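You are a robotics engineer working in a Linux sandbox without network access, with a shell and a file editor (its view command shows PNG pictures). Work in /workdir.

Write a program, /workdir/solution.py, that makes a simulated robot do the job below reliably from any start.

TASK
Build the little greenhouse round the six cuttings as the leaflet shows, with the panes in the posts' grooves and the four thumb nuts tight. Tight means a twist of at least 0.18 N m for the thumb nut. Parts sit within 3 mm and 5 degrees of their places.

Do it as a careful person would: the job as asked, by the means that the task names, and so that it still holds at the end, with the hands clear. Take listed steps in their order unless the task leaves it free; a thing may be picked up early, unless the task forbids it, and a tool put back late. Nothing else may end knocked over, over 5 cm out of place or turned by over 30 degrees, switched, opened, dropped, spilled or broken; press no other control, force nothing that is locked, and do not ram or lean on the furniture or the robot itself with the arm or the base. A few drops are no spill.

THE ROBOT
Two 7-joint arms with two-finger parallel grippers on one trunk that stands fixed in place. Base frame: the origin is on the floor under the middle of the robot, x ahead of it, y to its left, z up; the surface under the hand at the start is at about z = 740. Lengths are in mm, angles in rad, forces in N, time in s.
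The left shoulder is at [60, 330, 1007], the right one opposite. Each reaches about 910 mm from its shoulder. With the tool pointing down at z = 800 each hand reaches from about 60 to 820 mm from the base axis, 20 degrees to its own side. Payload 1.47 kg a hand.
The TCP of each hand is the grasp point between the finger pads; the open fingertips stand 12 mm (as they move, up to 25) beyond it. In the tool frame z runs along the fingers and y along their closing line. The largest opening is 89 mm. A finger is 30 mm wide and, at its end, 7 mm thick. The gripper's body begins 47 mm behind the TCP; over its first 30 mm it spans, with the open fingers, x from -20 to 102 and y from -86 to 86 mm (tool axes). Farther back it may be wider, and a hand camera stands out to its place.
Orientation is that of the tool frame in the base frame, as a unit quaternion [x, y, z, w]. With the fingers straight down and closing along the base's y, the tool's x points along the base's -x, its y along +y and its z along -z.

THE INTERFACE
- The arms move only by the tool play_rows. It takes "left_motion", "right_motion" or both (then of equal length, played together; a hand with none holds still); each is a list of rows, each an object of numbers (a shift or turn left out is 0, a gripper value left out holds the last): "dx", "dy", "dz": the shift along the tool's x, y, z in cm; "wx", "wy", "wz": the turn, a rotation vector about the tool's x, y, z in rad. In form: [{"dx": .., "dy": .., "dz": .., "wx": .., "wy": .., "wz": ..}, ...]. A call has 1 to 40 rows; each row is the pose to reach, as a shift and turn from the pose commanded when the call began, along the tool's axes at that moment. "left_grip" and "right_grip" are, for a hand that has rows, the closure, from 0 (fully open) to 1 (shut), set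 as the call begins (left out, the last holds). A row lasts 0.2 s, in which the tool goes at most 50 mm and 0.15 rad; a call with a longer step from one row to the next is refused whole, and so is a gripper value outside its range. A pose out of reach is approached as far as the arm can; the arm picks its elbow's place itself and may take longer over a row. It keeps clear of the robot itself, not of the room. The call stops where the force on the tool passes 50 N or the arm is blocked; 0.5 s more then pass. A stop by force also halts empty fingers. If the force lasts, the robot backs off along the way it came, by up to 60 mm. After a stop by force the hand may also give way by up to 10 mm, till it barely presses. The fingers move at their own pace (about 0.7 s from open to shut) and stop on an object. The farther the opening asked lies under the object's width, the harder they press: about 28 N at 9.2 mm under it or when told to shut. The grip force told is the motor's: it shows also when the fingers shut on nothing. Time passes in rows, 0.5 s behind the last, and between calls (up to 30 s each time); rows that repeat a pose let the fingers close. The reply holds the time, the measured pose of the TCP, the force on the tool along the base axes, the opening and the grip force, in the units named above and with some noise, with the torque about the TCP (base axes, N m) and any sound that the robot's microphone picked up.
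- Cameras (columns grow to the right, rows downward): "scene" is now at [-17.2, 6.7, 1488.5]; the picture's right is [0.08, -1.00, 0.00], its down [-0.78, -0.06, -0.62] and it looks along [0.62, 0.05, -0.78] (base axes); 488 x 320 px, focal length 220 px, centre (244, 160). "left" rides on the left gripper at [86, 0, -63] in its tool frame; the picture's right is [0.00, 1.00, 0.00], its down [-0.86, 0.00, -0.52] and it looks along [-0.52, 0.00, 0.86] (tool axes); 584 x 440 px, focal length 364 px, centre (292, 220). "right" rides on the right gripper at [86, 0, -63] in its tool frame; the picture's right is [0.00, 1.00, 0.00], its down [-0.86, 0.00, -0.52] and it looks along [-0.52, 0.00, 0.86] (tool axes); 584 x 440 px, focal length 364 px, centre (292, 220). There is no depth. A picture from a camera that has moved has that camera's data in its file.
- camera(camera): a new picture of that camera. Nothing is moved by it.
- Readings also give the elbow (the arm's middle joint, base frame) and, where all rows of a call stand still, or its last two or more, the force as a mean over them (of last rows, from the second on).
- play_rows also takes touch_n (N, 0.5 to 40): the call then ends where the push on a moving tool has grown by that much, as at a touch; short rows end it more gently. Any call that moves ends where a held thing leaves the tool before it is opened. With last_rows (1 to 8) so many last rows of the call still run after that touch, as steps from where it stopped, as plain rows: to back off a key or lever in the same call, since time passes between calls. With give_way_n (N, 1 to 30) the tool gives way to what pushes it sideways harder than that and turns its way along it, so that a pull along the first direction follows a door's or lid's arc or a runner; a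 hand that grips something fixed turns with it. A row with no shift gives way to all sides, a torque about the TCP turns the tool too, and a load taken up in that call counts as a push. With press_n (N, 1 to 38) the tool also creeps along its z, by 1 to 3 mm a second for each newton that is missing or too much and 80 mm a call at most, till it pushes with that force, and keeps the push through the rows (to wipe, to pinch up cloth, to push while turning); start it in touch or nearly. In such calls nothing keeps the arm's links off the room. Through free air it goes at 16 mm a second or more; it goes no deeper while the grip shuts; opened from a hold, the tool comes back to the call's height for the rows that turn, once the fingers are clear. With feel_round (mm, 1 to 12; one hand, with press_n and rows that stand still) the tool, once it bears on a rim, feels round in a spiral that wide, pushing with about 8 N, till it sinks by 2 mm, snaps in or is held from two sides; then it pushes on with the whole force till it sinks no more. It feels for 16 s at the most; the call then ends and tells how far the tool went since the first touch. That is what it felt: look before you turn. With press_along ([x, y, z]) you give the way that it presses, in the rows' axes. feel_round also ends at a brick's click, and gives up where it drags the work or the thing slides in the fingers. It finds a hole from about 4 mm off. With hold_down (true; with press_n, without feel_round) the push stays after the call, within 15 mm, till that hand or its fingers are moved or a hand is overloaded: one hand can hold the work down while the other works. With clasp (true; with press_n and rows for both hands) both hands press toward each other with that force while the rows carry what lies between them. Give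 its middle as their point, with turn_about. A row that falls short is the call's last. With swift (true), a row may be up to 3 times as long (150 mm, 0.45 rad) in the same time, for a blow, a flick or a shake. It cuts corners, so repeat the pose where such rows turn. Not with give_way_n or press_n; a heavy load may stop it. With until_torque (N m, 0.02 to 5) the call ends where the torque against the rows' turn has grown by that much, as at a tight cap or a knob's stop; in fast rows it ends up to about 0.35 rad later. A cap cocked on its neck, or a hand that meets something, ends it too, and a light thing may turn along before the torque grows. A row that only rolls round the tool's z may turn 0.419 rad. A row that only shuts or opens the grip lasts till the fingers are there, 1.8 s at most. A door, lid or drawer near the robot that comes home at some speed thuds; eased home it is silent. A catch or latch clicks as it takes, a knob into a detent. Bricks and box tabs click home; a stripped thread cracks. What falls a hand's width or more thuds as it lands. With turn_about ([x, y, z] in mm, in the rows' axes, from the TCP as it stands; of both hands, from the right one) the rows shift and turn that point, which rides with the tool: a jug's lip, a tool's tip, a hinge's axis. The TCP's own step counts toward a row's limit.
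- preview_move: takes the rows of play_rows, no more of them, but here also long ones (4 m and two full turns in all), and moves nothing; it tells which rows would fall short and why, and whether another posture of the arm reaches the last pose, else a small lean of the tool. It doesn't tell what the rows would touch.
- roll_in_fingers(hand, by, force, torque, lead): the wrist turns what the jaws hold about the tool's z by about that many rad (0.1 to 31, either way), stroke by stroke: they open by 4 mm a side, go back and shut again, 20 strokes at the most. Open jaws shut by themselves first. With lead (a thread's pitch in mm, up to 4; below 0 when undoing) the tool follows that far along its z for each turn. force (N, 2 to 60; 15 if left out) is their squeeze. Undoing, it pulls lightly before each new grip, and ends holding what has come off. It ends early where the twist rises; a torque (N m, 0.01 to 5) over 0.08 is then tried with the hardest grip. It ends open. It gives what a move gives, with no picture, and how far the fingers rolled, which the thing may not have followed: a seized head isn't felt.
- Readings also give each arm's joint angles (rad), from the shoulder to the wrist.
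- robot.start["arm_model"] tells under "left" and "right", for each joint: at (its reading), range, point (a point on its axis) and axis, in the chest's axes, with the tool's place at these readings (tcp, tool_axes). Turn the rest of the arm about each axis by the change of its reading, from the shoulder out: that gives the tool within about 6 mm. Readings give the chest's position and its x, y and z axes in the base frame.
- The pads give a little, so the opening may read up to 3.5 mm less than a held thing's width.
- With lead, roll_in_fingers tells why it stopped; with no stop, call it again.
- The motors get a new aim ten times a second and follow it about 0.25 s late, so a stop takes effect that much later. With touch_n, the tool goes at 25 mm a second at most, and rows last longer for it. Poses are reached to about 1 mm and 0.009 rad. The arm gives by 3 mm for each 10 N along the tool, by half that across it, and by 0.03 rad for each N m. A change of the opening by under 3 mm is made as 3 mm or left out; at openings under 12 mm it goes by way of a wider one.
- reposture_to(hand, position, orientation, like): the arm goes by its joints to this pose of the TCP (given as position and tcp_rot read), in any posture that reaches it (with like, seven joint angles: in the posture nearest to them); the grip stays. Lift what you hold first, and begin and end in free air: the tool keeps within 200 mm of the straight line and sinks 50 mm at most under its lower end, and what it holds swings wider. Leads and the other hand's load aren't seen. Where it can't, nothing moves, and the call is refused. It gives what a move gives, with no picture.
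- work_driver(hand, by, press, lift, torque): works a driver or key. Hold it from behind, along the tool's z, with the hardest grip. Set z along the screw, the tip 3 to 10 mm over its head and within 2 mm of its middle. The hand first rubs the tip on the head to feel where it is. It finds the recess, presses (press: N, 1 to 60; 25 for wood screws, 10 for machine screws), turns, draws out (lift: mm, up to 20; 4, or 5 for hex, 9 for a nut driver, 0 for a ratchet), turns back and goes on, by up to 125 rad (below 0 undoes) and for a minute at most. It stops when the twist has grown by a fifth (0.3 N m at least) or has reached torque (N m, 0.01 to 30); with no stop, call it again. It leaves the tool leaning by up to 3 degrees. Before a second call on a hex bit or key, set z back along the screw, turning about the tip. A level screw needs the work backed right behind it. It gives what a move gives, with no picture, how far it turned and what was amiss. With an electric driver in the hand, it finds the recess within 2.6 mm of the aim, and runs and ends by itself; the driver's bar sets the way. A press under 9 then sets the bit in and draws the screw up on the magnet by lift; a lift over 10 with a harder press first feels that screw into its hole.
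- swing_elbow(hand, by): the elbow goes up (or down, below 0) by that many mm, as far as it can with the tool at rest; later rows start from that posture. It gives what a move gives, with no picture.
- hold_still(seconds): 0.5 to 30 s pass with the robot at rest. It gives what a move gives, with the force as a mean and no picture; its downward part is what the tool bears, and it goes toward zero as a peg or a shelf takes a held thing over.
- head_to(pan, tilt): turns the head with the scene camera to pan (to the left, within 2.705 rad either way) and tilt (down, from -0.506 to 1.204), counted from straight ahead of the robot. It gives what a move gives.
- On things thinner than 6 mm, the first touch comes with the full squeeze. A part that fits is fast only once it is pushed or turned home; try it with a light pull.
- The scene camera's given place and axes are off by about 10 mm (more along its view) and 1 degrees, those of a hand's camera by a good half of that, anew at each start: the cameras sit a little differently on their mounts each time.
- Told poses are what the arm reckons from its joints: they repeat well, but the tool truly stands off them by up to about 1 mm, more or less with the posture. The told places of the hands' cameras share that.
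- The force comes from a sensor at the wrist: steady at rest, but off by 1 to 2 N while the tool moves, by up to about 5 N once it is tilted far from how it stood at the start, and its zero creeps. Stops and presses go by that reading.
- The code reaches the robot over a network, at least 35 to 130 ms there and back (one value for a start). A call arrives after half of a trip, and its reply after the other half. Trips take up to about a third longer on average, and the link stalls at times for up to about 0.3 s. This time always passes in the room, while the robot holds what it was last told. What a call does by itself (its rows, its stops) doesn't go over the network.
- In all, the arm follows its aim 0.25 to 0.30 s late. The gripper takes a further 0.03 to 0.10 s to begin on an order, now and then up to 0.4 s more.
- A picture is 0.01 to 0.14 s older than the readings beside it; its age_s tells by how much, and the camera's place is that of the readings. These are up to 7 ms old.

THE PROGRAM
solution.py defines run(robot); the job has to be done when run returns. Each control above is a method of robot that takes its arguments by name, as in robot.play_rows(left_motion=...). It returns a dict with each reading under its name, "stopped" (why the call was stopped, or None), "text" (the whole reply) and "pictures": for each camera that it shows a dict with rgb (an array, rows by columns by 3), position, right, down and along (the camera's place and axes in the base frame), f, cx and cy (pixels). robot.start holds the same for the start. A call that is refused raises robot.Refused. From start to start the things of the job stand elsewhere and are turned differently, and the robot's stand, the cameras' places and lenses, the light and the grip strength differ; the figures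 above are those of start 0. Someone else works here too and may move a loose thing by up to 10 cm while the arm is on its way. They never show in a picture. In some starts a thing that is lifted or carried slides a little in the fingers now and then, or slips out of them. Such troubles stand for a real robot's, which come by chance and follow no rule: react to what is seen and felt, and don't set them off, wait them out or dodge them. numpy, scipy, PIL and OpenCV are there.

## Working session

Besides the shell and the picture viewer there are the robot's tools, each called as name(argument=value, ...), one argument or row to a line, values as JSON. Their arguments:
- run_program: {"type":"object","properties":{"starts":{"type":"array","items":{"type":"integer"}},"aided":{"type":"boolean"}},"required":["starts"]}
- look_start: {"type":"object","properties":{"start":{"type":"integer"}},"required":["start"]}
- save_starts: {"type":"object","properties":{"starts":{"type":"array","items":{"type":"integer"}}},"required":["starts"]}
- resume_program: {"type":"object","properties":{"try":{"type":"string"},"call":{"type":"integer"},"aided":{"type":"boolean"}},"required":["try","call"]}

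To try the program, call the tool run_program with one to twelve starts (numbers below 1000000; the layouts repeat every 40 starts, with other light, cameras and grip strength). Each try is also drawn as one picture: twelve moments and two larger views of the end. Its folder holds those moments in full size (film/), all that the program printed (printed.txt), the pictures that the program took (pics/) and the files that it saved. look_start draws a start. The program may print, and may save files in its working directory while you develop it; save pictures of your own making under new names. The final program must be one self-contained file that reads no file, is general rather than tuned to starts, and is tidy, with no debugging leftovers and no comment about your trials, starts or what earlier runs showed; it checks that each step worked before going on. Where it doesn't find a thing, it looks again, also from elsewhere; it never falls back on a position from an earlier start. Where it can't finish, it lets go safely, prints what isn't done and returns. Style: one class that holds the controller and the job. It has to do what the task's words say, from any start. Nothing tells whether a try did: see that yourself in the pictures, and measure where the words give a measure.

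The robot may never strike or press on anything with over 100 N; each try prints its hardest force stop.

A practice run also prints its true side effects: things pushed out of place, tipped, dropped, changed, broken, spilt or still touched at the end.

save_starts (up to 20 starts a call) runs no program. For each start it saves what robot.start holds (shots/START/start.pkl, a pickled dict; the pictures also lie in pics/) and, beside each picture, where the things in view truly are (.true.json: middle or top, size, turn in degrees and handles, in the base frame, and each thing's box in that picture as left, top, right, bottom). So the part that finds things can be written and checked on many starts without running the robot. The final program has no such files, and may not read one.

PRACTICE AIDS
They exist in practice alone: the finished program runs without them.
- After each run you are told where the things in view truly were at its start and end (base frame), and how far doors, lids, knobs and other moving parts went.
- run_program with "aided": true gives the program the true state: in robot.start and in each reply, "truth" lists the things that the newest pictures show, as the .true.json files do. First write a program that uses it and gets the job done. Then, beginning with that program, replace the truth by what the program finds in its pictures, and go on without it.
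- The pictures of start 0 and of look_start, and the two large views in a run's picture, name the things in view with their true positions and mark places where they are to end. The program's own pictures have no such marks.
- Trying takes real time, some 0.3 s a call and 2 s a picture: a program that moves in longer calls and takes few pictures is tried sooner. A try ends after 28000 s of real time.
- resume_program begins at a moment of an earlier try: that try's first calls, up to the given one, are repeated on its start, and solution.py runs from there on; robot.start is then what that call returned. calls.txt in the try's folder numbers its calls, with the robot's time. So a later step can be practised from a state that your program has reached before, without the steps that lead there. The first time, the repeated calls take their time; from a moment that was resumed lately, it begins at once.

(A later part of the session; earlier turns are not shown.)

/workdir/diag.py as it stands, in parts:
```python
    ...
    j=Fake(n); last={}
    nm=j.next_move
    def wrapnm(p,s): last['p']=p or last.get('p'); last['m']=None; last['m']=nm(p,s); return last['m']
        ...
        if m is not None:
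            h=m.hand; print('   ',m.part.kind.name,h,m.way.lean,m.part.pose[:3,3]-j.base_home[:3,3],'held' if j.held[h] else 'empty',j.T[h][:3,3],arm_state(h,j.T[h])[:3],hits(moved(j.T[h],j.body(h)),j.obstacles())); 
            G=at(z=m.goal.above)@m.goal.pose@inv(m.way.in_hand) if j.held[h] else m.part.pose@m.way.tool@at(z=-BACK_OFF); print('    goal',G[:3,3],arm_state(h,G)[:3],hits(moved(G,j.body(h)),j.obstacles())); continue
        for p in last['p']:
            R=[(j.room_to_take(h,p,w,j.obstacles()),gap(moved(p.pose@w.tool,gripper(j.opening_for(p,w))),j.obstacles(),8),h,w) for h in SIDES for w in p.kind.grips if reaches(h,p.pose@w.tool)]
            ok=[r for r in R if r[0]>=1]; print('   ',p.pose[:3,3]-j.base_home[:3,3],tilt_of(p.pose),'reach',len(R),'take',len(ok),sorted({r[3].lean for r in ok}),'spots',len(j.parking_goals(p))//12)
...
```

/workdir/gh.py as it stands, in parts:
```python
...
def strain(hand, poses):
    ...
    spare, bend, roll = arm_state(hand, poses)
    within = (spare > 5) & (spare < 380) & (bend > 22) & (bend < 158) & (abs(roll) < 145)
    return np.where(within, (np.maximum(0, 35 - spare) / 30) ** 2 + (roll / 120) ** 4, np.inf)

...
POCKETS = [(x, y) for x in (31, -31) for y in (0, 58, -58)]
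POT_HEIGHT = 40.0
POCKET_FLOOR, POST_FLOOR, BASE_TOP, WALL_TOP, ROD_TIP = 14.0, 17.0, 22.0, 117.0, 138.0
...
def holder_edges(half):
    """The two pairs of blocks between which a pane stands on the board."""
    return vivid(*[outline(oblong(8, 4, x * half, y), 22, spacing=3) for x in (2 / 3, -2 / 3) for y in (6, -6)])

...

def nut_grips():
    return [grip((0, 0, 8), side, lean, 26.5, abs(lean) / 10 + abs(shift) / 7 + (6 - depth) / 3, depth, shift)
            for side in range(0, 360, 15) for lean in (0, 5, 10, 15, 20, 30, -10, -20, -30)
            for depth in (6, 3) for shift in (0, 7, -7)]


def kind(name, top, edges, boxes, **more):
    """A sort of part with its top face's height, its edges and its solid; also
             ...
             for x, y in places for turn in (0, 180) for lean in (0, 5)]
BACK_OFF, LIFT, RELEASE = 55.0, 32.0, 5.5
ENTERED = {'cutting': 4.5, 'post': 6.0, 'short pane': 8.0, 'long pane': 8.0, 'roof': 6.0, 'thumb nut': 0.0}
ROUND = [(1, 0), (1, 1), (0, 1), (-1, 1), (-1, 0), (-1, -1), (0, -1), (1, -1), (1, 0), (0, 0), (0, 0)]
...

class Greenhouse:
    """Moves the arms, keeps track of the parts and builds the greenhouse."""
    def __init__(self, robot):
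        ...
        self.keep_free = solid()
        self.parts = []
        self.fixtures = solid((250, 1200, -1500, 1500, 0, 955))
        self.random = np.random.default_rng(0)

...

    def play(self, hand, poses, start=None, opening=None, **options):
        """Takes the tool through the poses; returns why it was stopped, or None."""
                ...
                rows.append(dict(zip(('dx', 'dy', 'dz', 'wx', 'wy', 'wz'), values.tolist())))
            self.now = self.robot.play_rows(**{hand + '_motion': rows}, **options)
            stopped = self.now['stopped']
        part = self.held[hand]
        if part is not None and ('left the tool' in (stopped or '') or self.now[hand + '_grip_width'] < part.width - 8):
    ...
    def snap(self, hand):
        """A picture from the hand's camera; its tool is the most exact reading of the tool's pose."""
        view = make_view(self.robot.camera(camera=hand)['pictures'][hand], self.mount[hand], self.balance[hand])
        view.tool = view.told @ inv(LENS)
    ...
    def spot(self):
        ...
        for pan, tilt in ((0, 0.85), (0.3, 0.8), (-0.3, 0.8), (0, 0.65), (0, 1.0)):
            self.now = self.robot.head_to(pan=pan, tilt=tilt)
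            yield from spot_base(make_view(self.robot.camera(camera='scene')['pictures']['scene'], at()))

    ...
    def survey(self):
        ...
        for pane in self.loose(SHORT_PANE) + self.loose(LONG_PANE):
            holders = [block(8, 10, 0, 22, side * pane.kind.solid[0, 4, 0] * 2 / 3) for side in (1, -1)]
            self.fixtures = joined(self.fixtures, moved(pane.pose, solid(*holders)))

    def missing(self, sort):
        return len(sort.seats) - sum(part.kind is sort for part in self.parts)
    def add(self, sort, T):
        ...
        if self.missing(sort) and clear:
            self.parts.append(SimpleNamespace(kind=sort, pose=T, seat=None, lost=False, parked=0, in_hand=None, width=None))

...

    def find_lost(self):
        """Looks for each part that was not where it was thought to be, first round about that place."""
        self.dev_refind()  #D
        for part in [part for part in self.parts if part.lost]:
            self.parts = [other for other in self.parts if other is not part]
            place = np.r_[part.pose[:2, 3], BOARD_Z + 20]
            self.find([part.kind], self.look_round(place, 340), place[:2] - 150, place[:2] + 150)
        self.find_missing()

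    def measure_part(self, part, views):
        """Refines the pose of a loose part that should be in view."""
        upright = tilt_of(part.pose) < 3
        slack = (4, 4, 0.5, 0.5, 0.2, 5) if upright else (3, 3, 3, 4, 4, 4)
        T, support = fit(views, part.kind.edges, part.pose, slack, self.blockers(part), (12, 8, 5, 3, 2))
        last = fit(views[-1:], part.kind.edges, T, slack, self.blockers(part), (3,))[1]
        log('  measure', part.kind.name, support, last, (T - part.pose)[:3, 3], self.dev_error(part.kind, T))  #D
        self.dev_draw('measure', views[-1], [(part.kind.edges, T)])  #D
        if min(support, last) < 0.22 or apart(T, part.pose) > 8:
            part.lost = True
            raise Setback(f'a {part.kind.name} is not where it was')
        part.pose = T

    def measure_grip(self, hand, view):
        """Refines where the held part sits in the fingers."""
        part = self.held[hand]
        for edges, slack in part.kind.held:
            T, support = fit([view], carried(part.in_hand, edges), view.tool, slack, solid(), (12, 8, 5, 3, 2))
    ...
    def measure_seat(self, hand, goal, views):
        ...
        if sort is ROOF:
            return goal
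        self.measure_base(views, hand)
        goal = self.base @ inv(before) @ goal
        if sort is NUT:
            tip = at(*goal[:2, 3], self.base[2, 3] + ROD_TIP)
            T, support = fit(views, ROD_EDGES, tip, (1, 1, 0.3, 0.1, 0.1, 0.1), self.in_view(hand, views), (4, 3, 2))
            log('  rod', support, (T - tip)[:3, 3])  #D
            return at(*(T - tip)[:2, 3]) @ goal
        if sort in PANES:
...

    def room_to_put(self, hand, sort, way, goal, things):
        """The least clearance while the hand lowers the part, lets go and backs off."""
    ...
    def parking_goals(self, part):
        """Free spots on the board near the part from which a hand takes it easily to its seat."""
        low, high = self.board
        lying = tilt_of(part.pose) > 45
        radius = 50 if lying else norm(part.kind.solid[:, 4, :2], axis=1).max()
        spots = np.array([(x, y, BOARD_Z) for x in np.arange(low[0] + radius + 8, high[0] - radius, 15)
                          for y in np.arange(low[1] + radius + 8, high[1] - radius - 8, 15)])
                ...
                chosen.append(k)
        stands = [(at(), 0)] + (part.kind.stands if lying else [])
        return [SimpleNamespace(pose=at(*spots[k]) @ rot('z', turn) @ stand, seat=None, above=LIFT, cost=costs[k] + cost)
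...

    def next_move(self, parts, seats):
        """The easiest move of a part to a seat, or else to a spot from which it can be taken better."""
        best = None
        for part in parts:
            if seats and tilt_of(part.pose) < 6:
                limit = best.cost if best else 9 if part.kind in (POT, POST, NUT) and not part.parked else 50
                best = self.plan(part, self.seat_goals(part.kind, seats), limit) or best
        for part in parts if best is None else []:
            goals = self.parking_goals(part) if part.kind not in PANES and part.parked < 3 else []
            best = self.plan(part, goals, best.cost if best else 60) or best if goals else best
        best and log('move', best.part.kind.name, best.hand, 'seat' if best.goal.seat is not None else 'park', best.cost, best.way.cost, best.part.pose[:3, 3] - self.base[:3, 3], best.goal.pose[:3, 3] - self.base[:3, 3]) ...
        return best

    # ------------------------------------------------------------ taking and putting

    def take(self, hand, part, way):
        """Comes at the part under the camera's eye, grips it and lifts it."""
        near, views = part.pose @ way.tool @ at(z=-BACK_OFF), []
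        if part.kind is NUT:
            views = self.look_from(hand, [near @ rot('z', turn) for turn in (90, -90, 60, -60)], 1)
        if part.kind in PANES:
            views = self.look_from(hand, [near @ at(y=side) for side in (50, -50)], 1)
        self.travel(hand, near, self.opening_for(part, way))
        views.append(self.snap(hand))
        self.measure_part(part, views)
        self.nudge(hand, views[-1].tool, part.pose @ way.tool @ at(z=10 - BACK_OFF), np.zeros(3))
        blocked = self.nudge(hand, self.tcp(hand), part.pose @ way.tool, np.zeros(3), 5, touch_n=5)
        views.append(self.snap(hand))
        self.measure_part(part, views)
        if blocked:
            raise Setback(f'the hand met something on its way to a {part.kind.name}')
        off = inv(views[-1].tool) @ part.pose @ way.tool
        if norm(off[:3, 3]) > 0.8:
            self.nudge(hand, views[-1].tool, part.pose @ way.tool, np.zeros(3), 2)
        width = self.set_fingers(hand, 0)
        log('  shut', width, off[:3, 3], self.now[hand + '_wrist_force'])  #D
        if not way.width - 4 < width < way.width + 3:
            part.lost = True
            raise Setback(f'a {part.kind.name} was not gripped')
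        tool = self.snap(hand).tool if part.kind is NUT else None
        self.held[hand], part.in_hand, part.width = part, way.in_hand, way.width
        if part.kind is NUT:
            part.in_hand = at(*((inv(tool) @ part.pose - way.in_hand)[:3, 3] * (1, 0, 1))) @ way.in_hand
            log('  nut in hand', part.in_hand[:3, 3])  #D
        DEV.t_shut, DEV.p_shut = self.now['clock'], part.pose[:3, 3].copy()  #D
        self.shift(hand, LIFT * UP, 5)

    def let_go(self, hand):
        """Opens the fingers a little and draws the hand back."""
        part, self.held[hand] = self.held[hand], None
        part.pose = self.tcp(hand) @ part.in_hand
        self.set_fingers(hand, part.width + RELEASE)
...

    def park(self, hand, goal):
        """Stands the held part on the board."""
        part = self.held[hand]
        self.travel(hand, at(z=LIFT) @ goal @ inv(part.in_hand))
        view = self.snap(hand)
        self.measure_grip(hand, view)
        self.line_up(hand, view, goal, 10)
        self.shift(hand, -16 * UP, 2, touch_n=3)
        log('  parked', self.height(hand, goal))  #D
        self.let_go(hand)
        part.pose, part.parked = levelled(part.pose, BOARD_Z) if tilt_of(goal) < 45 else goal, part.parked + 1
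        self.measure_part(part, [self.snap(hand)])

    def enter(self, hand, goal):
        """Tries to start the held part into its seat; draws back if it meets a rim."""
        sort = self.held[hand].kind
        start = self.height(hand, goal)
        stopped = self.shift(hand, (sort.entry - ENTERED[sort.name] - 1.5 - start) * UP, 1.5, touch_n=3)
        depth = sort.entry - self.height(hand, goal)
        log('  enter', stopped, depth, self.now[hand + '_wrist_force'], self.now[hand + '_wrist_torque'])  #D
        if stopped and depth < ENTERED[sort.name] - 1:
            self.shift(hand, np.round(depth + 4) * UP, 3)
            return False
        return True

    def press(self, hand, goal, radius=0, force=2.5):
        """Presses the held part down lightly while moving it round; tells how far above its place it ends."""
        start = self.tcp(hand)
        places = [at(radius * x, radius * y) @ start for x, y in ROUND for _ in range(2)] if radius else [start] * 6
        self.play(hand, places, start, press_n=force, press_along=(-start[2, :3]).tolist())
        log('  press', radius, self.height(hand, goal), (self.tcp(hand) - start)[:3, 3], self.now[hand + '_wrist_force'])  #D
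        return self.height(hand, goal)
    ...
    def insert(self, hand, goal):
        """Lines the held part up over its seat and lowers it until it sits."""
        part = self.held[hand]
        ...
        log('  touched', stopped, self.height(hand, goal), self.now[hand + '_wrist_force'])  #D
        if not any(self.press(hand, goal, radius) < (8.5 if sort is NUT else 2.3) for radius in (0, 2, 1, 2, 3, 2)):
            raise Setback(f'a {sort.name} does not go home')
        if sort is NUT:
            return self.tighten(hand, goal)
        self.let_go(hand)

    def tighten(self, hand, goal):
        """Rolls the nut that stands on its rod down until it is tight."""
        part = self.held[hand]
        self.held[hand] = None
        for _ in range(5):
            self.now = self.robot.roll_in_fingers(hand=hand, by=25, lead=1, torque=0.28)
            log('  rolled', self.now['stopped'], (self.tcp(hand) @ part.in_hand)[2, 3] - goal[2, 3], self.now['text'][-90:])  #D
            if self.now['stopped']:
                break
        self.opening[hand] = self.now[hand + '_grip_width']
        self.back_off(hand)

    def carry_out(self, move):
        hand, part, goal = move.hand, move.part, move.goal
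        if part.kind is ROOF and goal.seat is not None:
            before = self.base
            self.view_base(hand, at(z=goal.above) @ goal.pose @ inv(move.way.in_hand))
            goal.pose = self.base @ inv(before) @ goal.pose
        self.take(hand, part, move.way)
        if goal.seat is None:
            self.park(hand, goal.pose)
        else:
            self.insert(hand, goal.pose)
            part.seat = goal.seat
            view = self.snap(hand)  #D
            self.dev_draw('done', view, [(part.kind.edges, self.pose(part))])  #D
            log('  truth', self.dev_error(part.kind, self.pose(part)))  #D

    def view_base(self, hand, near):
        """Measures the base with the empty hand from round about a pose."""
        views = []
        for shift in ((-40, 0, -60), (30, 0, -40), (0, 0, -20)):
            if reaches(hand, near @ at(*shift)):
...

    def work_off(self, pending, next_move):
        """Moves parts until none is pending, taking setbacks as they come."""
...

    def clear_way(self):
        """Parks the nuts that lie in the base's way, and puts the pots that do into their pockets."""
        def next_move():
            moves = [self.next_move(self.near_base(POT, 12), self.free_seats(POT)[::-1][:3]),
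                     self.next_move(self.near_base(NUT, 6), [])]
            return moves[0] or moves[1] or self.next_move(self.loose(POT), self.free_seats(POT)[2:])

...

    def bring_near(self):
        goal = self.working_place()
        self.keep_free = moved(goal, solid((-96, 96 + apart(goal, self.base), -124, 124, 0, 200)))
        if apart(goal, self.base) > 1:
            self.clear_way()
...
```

```bash
cd /workdir; cat > e1.py <<'EOF'
from ed import *
sub(B,"""in_hand=inv(tool), width=width, lean=lean,
                           cost=cost + (lean / 20) ** 2)""","""in_hand=inv(tool), width=width, lean=lean, cost=cost)""")
sub(A,'''    return np.where(within, (np.maximum(0, 35 - spare) / 30) ** 2 + (roll / 120) ** 4, np.inf)''',
'''    lean = np.degrees(np.arccos(np.clip(-np.reshape(poses, (-1, 16))[:, 10], -1, 1)))
    return np.where(within, (np.maximum(0, 35 - spare) / 30) ** 2 + (roll / 120) ** 4 + (lean / 25) ** 2, np.inf)''')
sub(B,"""           stands=[(T @ rot('z', side), cost) for side in range(0, 360, 90) for T, cost in (
               (about((17, 0, 0), rot('y', 10)), 2), (about((17, 0, 0), rot('y', 20)), 4), (at(-35, 0, 17.4) @ rot('y', 82.5), 12))])""",
"""           stands=[(T @ rot('z', side), cost) for side in range(0, 360, 90)
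                   for T, cost in ((about((17, 0, 0), rot('y', 10)), 2), (at(-35, 0, 17.4) @ rot('y', 82.5), 12))])""")
sub(B,"for lean in (0, 5, 10, 15, 20, 30, -10, -20, -30)","for lean in (0, 5, 10, 15, 20, 30, 45, -10, -20, -30, -45)")
sub(B,"""colour='brass',
""","""colour='brass',
           stands=[(about((13.2, 0, 0), rot('y', tilt)) @ at(z=-2) @ rot('z', side), tilt / 10)
                   for side in range(0, 360, 15) for tilt in (20, 35)],
""")
sub(J,"stands = [(at(), 0)] + (part.kind.stands if lying else [])","stands = [(at(), 0)] + (part.kind.stands if tilt_of(part.pose) > 35 else [])")
sub(J,"""        lying = tilt_of(part.pose) > 45
        radius = 50 if lying else norm(part.kind.solid[:, 4, :2], axis=1).max()
""","""        radius = norm(part.kind.solid[:, 4, :2], axis=1).max()
        if tilt_of(part.pose) > 45:
            radius = max(radius, 0.6 * gap(moved(at(z=200), part.kind.solid[:1] * 0 + 0), part.kind.solid))
""")
sub(J,"""        radius = norm(part.kind.solid[:, 4, :2], axis=1).max()
        if tilt_of(part.pose) > 45:
            radius = max(radius, 0.6 * gap(moved(at(z=200), part.kind.solid[:1] * 0 + 0), part.kind.solid))
""","""        lying = tilt_of(part.pose) > 45 and part.kind is not NUT
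        radius = 50 if lying else norm(part.kind.solid[:, 4, :2], axis=1).max()
""")
fn(J,'plan','''
    def plan(self, part, goals, limit, squeeze=0.0):
        """The easiest hand, grip and goal by which the part gets to one of the goals, or None.

        With a squeeze the hand may come that much nearer to the other parts than it should.
        """
        sort, best = part.kind, None
        others = self.obstacles(part, squeeze=squeeze)
        tools, poses = part.pose @ np.array([way.tool for way in sort.grips]), np.array([goal.pose for goal in goals])
        costs, more = np.array([way.cost for way in sort.grips]), np.array([goal.cost for goal in goals])
        options = [(cost, hand, way) for hand in SIDES for cost, way in zip(costs + strain(hand, tools), sort.grips)
                   if sort is not NUT or goals[0].seat is None or way.cost == 0]
        for cost, hand, way in sorted(options, key=lambda option: option[0]):
            if cost + more.min() >= limit:
                break
            room = self.room_to_take(hand, part, way, others)
            totals = cost + strain(hand, poses @ inv(way.in_hand)) + more + 3 / room if room >= 1 else []
            for k in np.argsort(totals)[:40]:
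                other = self.room_to_put(hand, way, goals[k], others) if totals[k] + 0.4 < limit else 0
                if other >= 1 and totals[k] + 3 / other < limit:
                    limit = totals[k] + 3 / other
                    best = SimpleNamespace(cost=limit, part=part, hand=hand, way=way, goal=goals[k])
        return best
''')
sub(J,"def room_to_put(self, hand, sort, way, goal, things):","def room_to_put(self, hand, way, goal, things):")
fn(J,'room_to_take','''
    def room_to_take(self, hand, part, way, others):
        """The least clearance while the hand comes at the part, shuts and lifts it."""
        T, wide = part.pose @ way.tool, gripper(self.opening_for(part, way))
        things = joined(others, moved(part.pose, part.kind.solid))
        room = gap(moved(T, wide), things, 8)
        if room < 1 or not reaches(hand, [T @ at(z=-BACK_OFF), at(z=LIFT) @ T]):
            return 0
        return min(room, gap(moved([T @ at(z=-k * BACK_OFF / 3) for k in (1, 2, 3)], wide), things, 8),
                   gap(moved([T, at(z=LIFT / 2) @ T, at(z=LIFT) @ T], gripper(way.width)), others, 8))
''')
fn(J,'obstacles','''
    def obstacles(self, *but, squeeze=0.0):
        base = solid() if self.base is None else moved(self.base, BASE.solid)
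        return joined(self.fixtures, base, shrunk(self.solids(*but), squeeze))
''')
fn(J,'next_move','''
    def next_move(self, parts, seats):
        """The easiest move of a part to a seat, or else to a spot from which it can be taken better."""
        best = None
        for part in parts:
            if seats and tilt_of(part.pose) < 6:
                limit = best.cost if best else 9 if part.kind in (POT, POST, NUT) and not part.parked else 50
                best = self.plan(part, self.seat_goals(part.kind, seats), limit) or best
        for squeeze in (0, 2, 4):
            for part in parts if best is None else []:
                goals = self.parking_goals(part) if part.kind not in PANES and part.parked < 4 else []
                best = goals and self.plan(part, goals, best.cost if best else 60, squeeze) or best
        best and log('move', best.part.kind.name, best.hand, 'seat' if best.goal.seat is not None else 'park %.0f' % tilt_of(best.goal.pose), 'lean', best.way.lean, best.cost, best.way.cost, best.part.pose[:3, 3] - self.base[:3, 3], tilt_of(best.part.pose), best.goal.pose[:3, 3] - self.base[:3, 3])  #D
        return best
''')
s=open('diag.py').read().replace("j.room_to_take(h,p,w,j.obstacles())","j.room_to_take(h,p,w,j.obstacles(p))"); open('diag.py','w').write(s)
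EOF
python3 e1.py; ./build.sh; time bash sims.sh | sed -E 's/ [SL][lr]-?[0-9]+(~5)?:[0-6]\b//g; s/ Rl0:[12]//' | cut -c1-200
```

```text
0 (615,65) drag15 c*10r-55:9 n*0r0:3 n*0r10:9 12s
1 (715,15) n*0l0:3 drag95 c_r-80:25 c*0l-50:18 n*0r15:11 pr20:3 Lr25~16:15 Rl5:1 n*0l-10:8 12s
2 (715,65) drag115 c*0r-20:7 n*0r20:11 Lr25~16:15 Rl5:2 12s
3 (715,15) drag95 c_r-80:25 c*0l-40:12 n*19l20:10 pr20:3 Lr25~16:15 Rl-5:2 n*0r5:4 11s
4 (715,-35) n*0r0:4 drag100 c*10r-55:9 Lr20~16:14 Rl5:1 n*0r5:5 14s
5 (715,-35) n*0r0:3 drag100 c*0r10:2 n*0r10:6 Lr20~16:14 Rl10:2 n*0r5:5 11s
6 (665,115) drag80 c*0r20~12:8 n*0r0:3 n*19r0:10 11s
7 (665,65) drag65 c*0r0:3 c*0r20~22:12 n*0r5:5 12s
8 (665,-35) drag50 c*0r-50:9 n*0r5:4 n*0r0:4 11s
9 (715,-35) drag100 c*0r-10:2 Lr20~16:14 n*0r5:5 10s
10 (615,-35) n*0r0:4 13s
11 (615,65) drag15 n*0r0:3 11s
12 (715,-35) drag100 Lr20~16:14 Rl5:1 n*0r10:7 n*0r5:7 11s
13 (665,15) drag45 c*10r-55:17 9s
14 (565,-85) n*0r0:3 n*19l-30:9 11s
15 (665,115) drag80 c*0r20~12:9 n*19r20:9 n*0r0:3 n*0r0:3 13s
16 (615,15) c_r-80:19 c*0l40:11 n*0r0:4 10s
17 (665,115) n*0l0:3 drag80 c*0l30~12:8 c*0r30~12:12 n*0r0:3 17s
18 (715,65) drag115 c_r-80:22 c*0l40:14 c*0r35~30:23 n*0l0:4 Lr25~16:15 Rl5:1 n*0r5:4 12s
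19 (615,115) drag30 c*10r-60:9 n*0r0:3 11s
20 (565,-85) c*0r-10:2 10s
21 (665,15) drag45 9s
22 (565,115) c*0r20~12:6 n*0l5:3 11s
23 (565,-35) c*10r-55:9 n*0r0:3 n*0r0:3 12s
24 (715,65) drag115 c*0r-5:6 c*0r20:8 Lr25~16:15 Rl15:3 n*20r0:11 n*0r5:4 9s
25 (615,-85) drag25 n*0r0:4 pr-30:5 n*0r-10:6 9s
26 (565,115) c*0r-15:4 n*0r0:3 n*0r0:5 11s
27 (715,-35) n*0r0:3 drag100 c*0r-50:9 Lr20~16:14 Rl10:2 n*0r5:5 13s
28 (565,65) c_r-80:16 c*0l40:8 n*0r-10:5 FAIL no hand can take a thumb nut 10s
29 (665,-35) drag50 c*0r35~22:16 n*0l5:8 9s
30 (615,-35) c*10r-55:9 n*0l0:3 n*0r0:3 n*0r0:3 15s
31 (565,15) n*0r0:3 12s
32 (565,-35) n*0r0:3 Rl-5:1 12s
33 (565,15) c*0r-15:4 c*0r-10:2 n*0r0:3 n*0r5:5 12s
34 (615,115) n*0l0:4 drag30 n*0r0:4 n*0r0:3 15s
35 (665,65) drag65 c*0r-20:4 c*0r20:9 n*0l0:3 12s
36 (565,65) c_r-80:15 c*0l40:8 c_r-80:15 c*0l40:8 n*0r-10:5 12s
37 (665,65) drag65 c*10r-55:11 c_r-80:18 c*0l40:11 n*0r5:5 n*0l0:6 Rl-5:2 n*0l0:4 14s
38 (565,-35) n*0r0:3 11s
39 (715,-85) drag125 c*10r-50:8 Lr0~16:13 n*0r0:4 12s
real	3m53.623s
user	7m43.175s
sys	0m0.833s
```

```bash
cd /workdir; cat > e1.py <<'EOF'
from ed import *
fn(B,'nut_grips','''
def nut_grips():
    holds = [(6, 0), (6, 7), (6, -7), (3, 0), (3, 7), (3, -7)]
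    return [grip((0, 0, 8), side, lean, 26.5, abs(lean) / 10 + abs(shift) / 7 + (6 - depth) / 3, depth, shift)
            for side in range(0, 360, 15) for lean in (0, 5, 10, 15, 20, 30, 45, -10, -20, -30, -45)
            for depth, shift in holds + [(0, 0), (0, 7), (0, -7), (3, 11), (3, -11)] * (abs(lean) > 20)]
''')
sub(J,"""        self.parts = []
""","""        self.parts = []
        self.holders = []
""")
sub(J,"""    def play(self, hand, poses,""",'''    def call(self, control, **arguments):
        """Uses one of the robot's controls and keeps its readings."""
        try:
            reply = getattr(self.robot, control)(**arguments)
        except self.robot.Refused as why:
            raise Setback(f'{control} was refused: {why}') from why
        if control != 'camera':
            self.now = reply
        return reply

    def play(self, hand, poses,''')
sub(J,"""            self.now = self.robot.play_rows(**{hand + '_motion': rows}, **options)
            stopped = self.now['stopped']
""","""            stopped = self.call('play_rows', **{hand + '_motion': rows}, **options)['stopped']
""")
sub(J,"self.robot.camera(camera=hand)","self.call('camera', camera=hand)")
sub(J,"self.now = self.robot.head_to(pan=pan, tilt=tilt)","self.call('head_to', pan=pan, tilt=tilt)")
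sub(J,"self.robot.camera(camera='scene')","self.call('camera', camera='scene')")
sub(J,"""            self.fixtures = joined(self.fixtures, moved(pane.pose, solid(*holders)))
""","""            self.fixtures = joined(self.fixtures, moved(pane.pose, solid(*holders)))
            self.holders.append((pane.kind, pane.pose))
""")
fn(J,'find_lost','''
    def find_lost(self):
        """Looks for each part that was not where it was thought to be, first round about that place."""
        self.dev_refind()  #D
        for part in [part for part in self.parts if part.lost]:
            self.parts = [other for other in self.parts if other is not part]
            place = np.r_[part.pose[:2, 3], BOARD_Z + 20]
            views = self.look_round(place, 340)
            self.dev_study(part.kind, place, views)  #D
            self.find_at_seats(part.kind, views, place)
            self.find([part.kind], views, place[:2] - 150, place[:2] + 150)

    def find_at_seats(self, sort, views, place):
        """Adds a missing part that has come to rest in or just over a seat near the place."""
        for seat in self.free_seats(sort):
            goal = self.base @ seat
            near = seeing(views, carry(goal, sort.top * UP))
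            if near and norm(goal[:2, 3] - place[:2]) < 40 and self.missing(sort):
                T, support = max((fit(near, sort.edges, goal @ at(z=z), (1.5, 1.5, 4, 3, 3, 8), self.solids(opaque=True), (5, 3, 2))
                                  for z in (0, 5, 10)), key=lambda found: found[1])
                off = inv(goal) @ T
                log('  at seat', sort.name, support, off[:3, 3], np.degrees(turn_of(off)))  #D
                if support > sort.enough:
                    sits = sort is not NUT and norm(off[:3, 3]) < 2.3 and np.degrees(norm(turn_of(off))) < 4
                    self.parts.append(new_part(sort, T, seat if sits else None))
''')
sub(J,"SimpleNamespace(kind=sort, pose=T, seat=None, lost=False, parked=0, in_hand=None, width=None)","new_part(sort, T)")
sub(J,'''class Greenhouse:''','''def new_part(sort, pose, seat=None):
    return SimpleNamespace(kind=sort, pose=pose, seat=seat, lost=False, parked=0, in_hand=None, width=None)


class Greenhouse:''')
sub(J,'''        """Free spots on the board near the part from which a hand takes it easily to its seat."""
''','''        """Free spots on the board near the part from which a hand takes it easily to its seat."""
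        if part.kind in PANES:
            return [SimpleNamespace(pose=T @ rot('z', turn), seat=None, above=LIFT, cost=0.0)
                    for _, T in self.holders for turn in (0, 180) if gap(moved(T, part.kind.solid), self.solids(part)) > 20]
''')
sub(J,"""        best = None
        for part in parts:
            if seats and""","""        best = None
        for part in parts:
            if part.kind is NUT and self.rod_of(part):
                return self.plan(part, self.seat_goals(NUT, self.rod_of(part)), 50)
            if seats and""")
sub(J,"""    def next_move(self, parts, seats):
        \"\"\"The""",'''    def rod_of(self, nut):
        """The seat, in a list, of the rod on which the nut stands."""
        return [seat for seat in self.free_seats(NUT) if apart(self.base @ seat, nut.pose) < 14
                and norm((self.base @ seat - nut.pose)[:2, 3]) < 4]

    def next_move(self, parts, seats):
        """The''')
fn(J,'take','''
    def take(self, hand, part, way):
        """Comes at the part under the camera's eye and grips it."""
        near, views = part.pose @ way.tool @ at(z=-BACK_OFF), []
        if part.kind is NUT:
            views = self.look_from(hand, [near @ rot('z', turn) for turn in (90, -90, 60, -60)], 1)
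        if part.kind in PANES:
            views = self.look_from(hand, [near @ at(y=side) for side in (50, -50)], 1)
        self.travel(hand, near, self.opening_for(part, way))
        views.append(self.snap(hand))
        self.measure_part(part, views)
        self.nudge(hand, views[-1].tool, part.pose @ way.tool @ at(z=10 - BACK_OFF), np.zeros(3))
        blocked = self.nudge(hand, self.tcp(hand), part.pose @ way.tool, np.zeros(3), 5, touch_n=5)
        views.append(self.snap(hand))
        self.measure_part(part, views)
        off = (inv(views[-1].tool) @ part.pose @ way.tool)[:3, 3]
        if blocked and off[2] > 5:
            raise Setback(f'the hand met something on its way to a {part.kind.name}')
        if blocked or norm(off) > 0.8:
            self.nudge(hand, views[-1].tool, part.pose @ way.tool @ at(z=-off[2] - 1 if blocked else 0), np.zeros(3), 2)
        width = self.set_fingers(hand, 0)
        log('  shut', width, off, 'BLOCKED' if blocked else '', self.now[hand + '_wrist_force'])  #D
        if not way.width - 4 < width < way.width + 3:
            part.lost = True
            raise Setback(f'a {part.kind.name} was not gripped')
        off = (inv(self.snap(hand).tool) @ part.pose @ way.tool)[:3, 3]
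        self.held[hand], part.in_hand, part.width = part, at(off[0], 0, off[2]) @ way.in_hand, way.width
        DEV.t_shut, DEV.p_shut = self.now['clock'], part.pose[:3, 3].copy()  #D

    def lift(self, hand):
        """Raises the held part until it is free of rods, grooves and pockets."""
        part, things = self.held[hand], self.obstacles()
        T = self.tcp(hand) @ part.in_hand
        free = [z for z in range(0, 170, 6) if gap(moved(at(z=z) @ T, shrunk(part.kind.solid, 1.5)), things) > 0]
        self.shift(hand, max(LIFT, min(free, default=0) + 8) * UP, 5)
''')
fn(J,'park','''
    def park(self, hand, goal):
        """Sets the held part down on the board, or a pane between its holders."""
        part = self.held[hand]
        entry = HOLDER_TOP if part.kind in PANES else 6
        self.travel(hand, at(z=LIFT) @ goal @ inv(part.in_hand))
        for probe in PROBES:
            view = self.snap(hand)
            self.measure_grip(hand, view)
            self.line_up(hand, view, goal @ at(*probe), entry + 4)
            self.shift(hand, -(entry + 10) * UP, 2, touch_n=3)
            log('  parked', self.height(hand, goal))  #D
            if part.kind not in PANES or self.height(hand, goal) < 5:
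                break
            self.shift(hand, 5 * UP)
        self.let_go(hand)
        part.pose, part.parked = levelled(part.pose, BOARD_Z) if tilt_of(goal) < 45 else goal, part.parked + 1
        self.measure_part(part, [self.snap(hand)])

    def set_aside(self, hand):
        """Parks the held part with the grip that the hand has on it."""
        part = self.held[hand]
        self.lift(hand)
        part.pose, things = self.tcp(hand) @ part.in_hand, self.obstacles()
        goals = self.parking_goals(part)
        costs = [goal.cost + strain(hand, goal.pose @ inv(part.in_hand))[0] for goal in goals]
        for k in np.argsort(costs)[:300]:
            if self.room_to_put(hand, part, goals[k], things) >= 1:
                return self.park(hand, goals[k].pose)
        raise Setback(f'there is no place to set a {part.kind.name} down')
''')
sub(B,"POT_HEIGHT = 40.0","POT_HEIGHT, HOLDER_TOP = 40.0, 22.0")
sub(B,"outline(oblong(8, 4, x * half, y), 22, spacing=3)","outline(oblong(8, 4, x * half, y), HOLDER_TOP, spacing=3)")
sub(J,"block(8, 10, 0, 22, side","block(8, 10, 0, HOLDER_TOP, side")
sub(J,'''        """Lines the held part up over its seat and lowers it until it sits."""''','''        """Lines the held part up over its seat and lowers it until it touches; returns its place as last seen."""''')
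sub(J,"""        if not any(self.press(hand, goal, radius) < (8.5 if sort is NUT else 2.3) for radius in (0, 2, 1, 2, 3, 2)):
            raise Setback(f'a {sort.name} does not go home')
        if sort is NUT:
            return self.tighten(hand, goal)
        self.let_go(hand)
""",'''        return goal

    def settle(self, hand, goal):
        """Works the held part down until it sits, or a nut until it stands on its thread."""
        sort = self.held[hand].kind
        if not any(self.press(hand, goal, radius) < (8.5 if sort is NUT else 2.3) for radius in (0, 2, 1, 2, 3, 2)):
            raise Setback(f'a {sort.name} does not go home')
''')
fn(J,'tighten','''
    def tighten(self, hand, goal):
        """Rolls the nut that stands on its rod down until it is tight, and leaves it."""
        part, self.held[hand], stopped = self.held[hand], None, None
        part.pose, part.lost = self.tcp(hand) @ part.in_hand, True
        while not stopped and part.pose[2, 3] - goal[2, 3] > -3:
            stopped = self.call('roll_in_fingers', hand=hand, by=25, lead=1, torque=NUT_TORQUE)['stopped']
            part.pose = at(z=(self.tcp(hand) @ part.in_hand - part.pose)[2, 3] - 0.1) @ part.pose
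            log('  rolled', stopped, part.pose[2, 3] - goal[2, 3], self.now[hand + '_grip_width'], self.now['text'][-90:])  #D
        self.set_fingers(hand, part.width + 10)
        self.back_off(hand)
        if 'torque' not in (stopped or '') or part.pose[2, 3] - goal[2, 3] > 2.5:
            raise Setback(f'a thumb nut is not tight ({stopped})')
        part.lost = False

    def confirm(self, hand, part, seat):
        """Checks in a picture that the part which the hand has just left sits in its seat."""
        view, goal = self.snap(hand), self.base @ seat
        T, support = fit([view], part.kind.edges, goal, (0.7, 0.7, 3, 1, 1, 2), self.solids(part, opaque=True), (8, 5, 3, 2))
        off = inv(goal) @ T
        self.dev_draw('done', view, [(part.kind.edges, T)])  #D
        log('  confirm', part.kind.name, support, off[:3, 3], np.degrees(turn_of(off)), self.dev_error(part.kind, goal))  #D
        if support < 0.1 or off[2, 3] > 4:
            part.lost = True
            raise Setback(f'a {part.kind.name} does not sit')
        part.seat = seat
''')
sub(B,"BACK_OFF, LIFT, RELEASE = 55.0, 32.0, 5.5","BACK_OFF, LIFT, RELEASE = 55.0, 32.0, 5.5\nNUT_TORQUE = 0.28")
fn(J,'carry_out','''
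    def carry_out(self, move):
        hand, part, goal, seat = move.hand, move.part, move.goal.pose, move.goal.seat
        if part.kind is ROOF and seat is not None:
            before = self.base
            self.view_base(hand, at(z=ROOF.above) @ goal @ inv(move.way.in_hand))
            goal = self.base @ inv(before) @ goal
        self.take(hand, part, move.way)
        if not (part.kind is NUT and self.rod_of(part)):
            self.lift(hand)
            if seat is None:
                return self.park(hand, goal)
            goal = self.insert(hand, goal)
        self.settle(hand, goal)
        if part.kind is NUT:
            self.tighten(hand, goal)
        else:
            self.let_go(hand)
        self.confirm(hand, part, seat)
''')
fn(J,'regroup','''
    def empty_hands(self):
        """Gets both hands empty and clear of things."""
        for hand in SIDES:
            if self.held[hand] is not None:
                self.set_aside(hand)
            elif gap(moved(self.tcp(hand), self.body(hand)), self.obstacles()) < 15:
                self.set_fingers(hand, max(self.opening[hand], self.now[hand + '_grip_width'] + RELEASE))
                self.back_off(hand)

    def check_base(self):
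        """Finds the base afresh, in case it has been moved."""
        hand = 'left' if self.base[1, 3] > 0 else 'right'
        views = self.look(hand, carry(self.base, BASE_TOP * UP), 400, (0, 60))
        try:
            self.measure_base(views, hand)
        except Setback:
            before, self.base = self.base, levelled(self.sight_base(views, self.base)[0], BOARD_Z) if views else self.base
            self.measure_base(views, hand)
            self.base_home = at(*(self.base - before)[:2, 3]) @ self.base_home
''')
fn(J,'work_off','''
    def work_off(self, pending, act):
        """Acts until nothing is pending; after a setback it first finds what has gone astray."""
        troubles = []
        while len(troubles) < 10:
            try:
                if self.upset:
                    self.empty_hands()
                    self.check_base()
                    self.find_lost()
                    self.upset = False
                if not pending():
                    return
                act()
            except Setback as trouble:
                print('Setback:', trouble)
                log('SETBACK', trouble)  #D
                self.dev_setback(trouble)  #D
                troubles.append(trouble)
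                self.upset = True
        raise troubles[-1]

    def move_one(self, *choices):
        """Makes the easiest move for the first of these pairs of parts and seats that allows one."""
        for parts, seats in choices:
            move = self.next_move(parts, seats)
            if move is not None:
                return self.carry_out(move)
        raise Setback('no hand can take the next part')
''')
sub(J,"""        self.holders = []
""","""        self.holders = []
        self.upset = False
""")
fn(J,'clear_way','''
    def clear_way(self):
        """Parks a nut that lies in the base's way, or puts a pot that does into a pocket."""
        self.move_one((self.near_base(POT, 12), self.free_seats(POT)[::-1][:3]), (self.near_base(NUT, 6), []),
                      (self.loose(POT), self.free_seats(POT)[2:]))
''')
fn(J,'bring_near','''
    def bring_near(self):
        """Draws the base to where all its rods are within reach."""
        goal = self.working_place()
        self.keep_free = moved(goal, solid((-96, 96 + apart(goal, self.base), -124, 124, 0, 200)))
        self.work_off(lambda: (self.base - goal)[0, 3] > 4,
                      lambda: self.clear_way() if self.near_base(POT, 12) + self.near_base(NUT, 6) else self.draw_base(goal))
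''')
fn(J,'install','''
    def install(self, sort):
        """Puts all the parts of one sort in their places."""
        def act():
            if self.missing(sort):
                self.find_missing()
            if self.missing(sort) and not self.loose(sort):
                raise Setback(f'a {sort.name} was not found')
            self.move_one((self.loose(sort), self.free_seats(sort)))

        if sort is POST:
            self.work_off(lambda: self.near_base(NUT, 25), lambda: self.move_one((self.near_base(NUT, 25), [])))
        self.work_off(lambda: self.free_seats(sort), act)
''')
fn(J,'finish','''
    def finish(self):
        """Pushes the greenhouse back to where its base stood and takes the hands away."""
        self.work_off(lambda: (self.base_home - self.base)[0, 3] > 8, self.push_base_home)
        self.rest(*SIDES)

    def give_up(self, trouble):
        """Lets go of whatever is held, takes the hands away and tells what isn't done."""
        for way_out in (self.empty_hands, self.lay_down, lambda: self.rest(*SIDES)):
            try:
                way_out()
            except Setback as more:
                print('Setback:', more)
        print('Stopped:', trouble)
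        for sort in filter(self.free_seats, STEPS):
            print(f'Not done: {len(self.free_seats(sort))} x {sort.name}')

    def lay_down(self):
        """Lowers what a hand still holds until it touches, and lets go of it."""
        for hand in SIDES:
            if self.held[hand] is not None:
                self.shift(hand, (TABLE_Z - self.tcp(hand)[2, 3]) * UP, 5, touch_n=3)
                self.let_go(hand)
''')
fn(J,'run','''
def run(robot):
    job = Greenhouse(robot)
    try:
        for stage in job.stages():
            stage()
    except Setback as trouble:
        job.give_up(trouble)
    else:
        print('The greenhouse is built and its four nuts are tight.')
''')
fn(Z,'dev_refind','''
def dev_refind(self):
    for part in [p for p in self.parts if p.lost and DEV.truth]:
        k = part.kind
        others = [carry(self.pose(p), [0, 0, {'cutting': 42, 'roof': 16}.get(k.name, k.top / 2)]) for p in self.parts if p.kind is k and p is not part]
        near = [t for t in DEV.truth if k.name in t['name'] and all(norm(c - t['centre']) > 12 for c in others) and norm((t['centre'] - part.pose[:3, 3])[:2]) < 200]
        log('TRUE', [(t['centre'], t['yaw'], t['tilt']) for t in near])
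''')
s=open('sim.py').read().replace("    def regroup(s,t): raise t\n","    def dev_setback(s,t): raise RuntimeError(t)\n").replace("except Setback as e","except (Setback,RuntimeError) as e").replace("gh.log=","gh.print=gh.log="); open('sim.py','w').write(s)
s=open('diag.py').read().replace("except Setback as e","except (Setback,RuntimeError) as e"); open('diag.py','w').write(s)
EOF
python3 e1.py; ./build.sh; python3 -m pyflakes gh.py 2>/dev/null | head; python3 sim.py 28 14 | cut -c1-200; grep -n "rolled" runs/021*/log.txt | cut -c1-220 | head -4
```

```text
28 (565,65) c_r-80:16 c*0l40:8 Sr0:1 Sr10:1 Lr0:1 Lr15:2 Rl0:1 n*0r-10:5 FAIL no hand can take the next part 11s
14 (565,-85) n*0r0:3 Sr-5:1 Sr-5:1 Lr0:1 Lr0:2 Rl0:1 n*19l-30:9 11s
116:403 737s  rolled None 2.58 , 1.0, 0.0], [0.0, 0.0, 1.0]]
118:fingers rolled: 18.5
120:404 797s  rolled None -0.93 1.0, 0.0], [0.0, 0.0, 1.0]]
122:fingers rolled: 15.708
```

```bash
cd /workdir; cat > e1.py <<'EOF'
from ed import *
fn(J,'tighten','''
    def tighten(self, hand, goal):
        """Rolls the nut that stands on its rod down until it is tight, and leaves it."""
        part, self.held[hand] = self.held[hand], None
        part.lost = True
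        for _ in range(6):
            stopped = self.call('roll_in_fingers', hand=hand, by=25, lead=1, torque=NUT_TORQUE)['stopped'] or ''
            part.pose = self.tcp(hand) @ part.in_hand
            height = part.pose[2, 3] - goal[2, 3]
            log('  rolled', stopped, height, self.now[hand + '_grip_width'], self.now['text'][-25:].split()[-1])  #D
            if stopped or height < -3:
                break
        self.set_fingers(hand, part.width + 10)
        self.back_off(hand)
        if 'torque' not in stopped or height > 2.5:
            raise Setback(f'a thumb nut is not tight ({stopped})')
        part.lost = False
''')
EOF
python3 e1.py; ./build.sh; python3 diag.py 28 2>&1 | tail -3| cut -c1-200; python3 - <<'EOF'
import sys; sys.path.insert(0,'/workdir')
from lay import things
for n in range(40):
    for t in things(n):
        if 'nut' in t['name'] and t['tilt']: print(n,t['centre'],t['tilt'],t['yaw'],t['size'], end=' | ')
EOF
```

```text
28 no hand can take the next part
    [-206.43  341.     -0.35] 59.00000000000001 reach 366 take 0 [] spots 294
      best right 45 box7/-1.2 vs [ 285.  -65. -379.]
0 [402.0, 78.0, 751.0] 49 154.0 [27.0, 27.0, 13.0] | 3 [503.0, -82.0, 751.0] 49 101.0 [27.0, 27.0, 13.0] | 6 [452.0, 335.0, 750.0] 42 -108.0 [27.0, 27.0, 13.0] | 12 [502.0, 245.0, 750.0] 43 -106.0 [27.0, 27.0, 13.0] | 14 [353.0, -227.0, 751.0] 50 29.0 [27.0, 27.0, 13.0] | 15 [453.0, 114.0, 751.0] 46 87.0 [27.0, 27.0, 13.0] | 24 [502.0, 324.0, 750.0] 43 -26.0 [27.0, 27.0, 13.0] | 26 [351.0, 157.0, 748.0] 20 21.0 [27.0, 27.0, 13.0] | 28 [353.0, 406.0, 752.0] 59 -71.0 [27.0, 27.0, 13.0] | 29 [451.0, -117.0, 750.0] 43 -163.0 [27.0, 27.0, 13.0] | 
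```

```bash
cd /workdir; cat > e1.py <<'EOF'
from ed import *
sub(A,"(spare < 380)","(spare < 450)")
sub(A,"    return np.where(within, (np.maximum(0, 35 - spare) / 30) ** 2 + (roll / 120) ** 4 + (lean / 25) ** 2, np.inf)",
"""    cramped = np.maximum(0, np.maximum(35 - spare, (spare - 340) / 2))
    return np.where(within, (cramped / 30) ** 2 + (roll / 120) ** 4 + (lean / 25) ** 2, np.inf)""")
EOF
python3 e1.py; ./build.sh; python3 sim.py 28 14 | cut -c1-200; ./mk.sh "max_setbacks=4"
```

```text
28 (565,65) c_r-80:16 c*0l60:10 Sr0:1 Sr10:1 Lr0:1 Lr15:2 Rl0:1 FAIL no hand can take the next part 11s
14 (565,-85) n*0r0:3 pr20:3 Sr-5:1 Sr-5:1 Lr0:1 Lr0:2 Rl0:1 n*19l-30:9 11s
```

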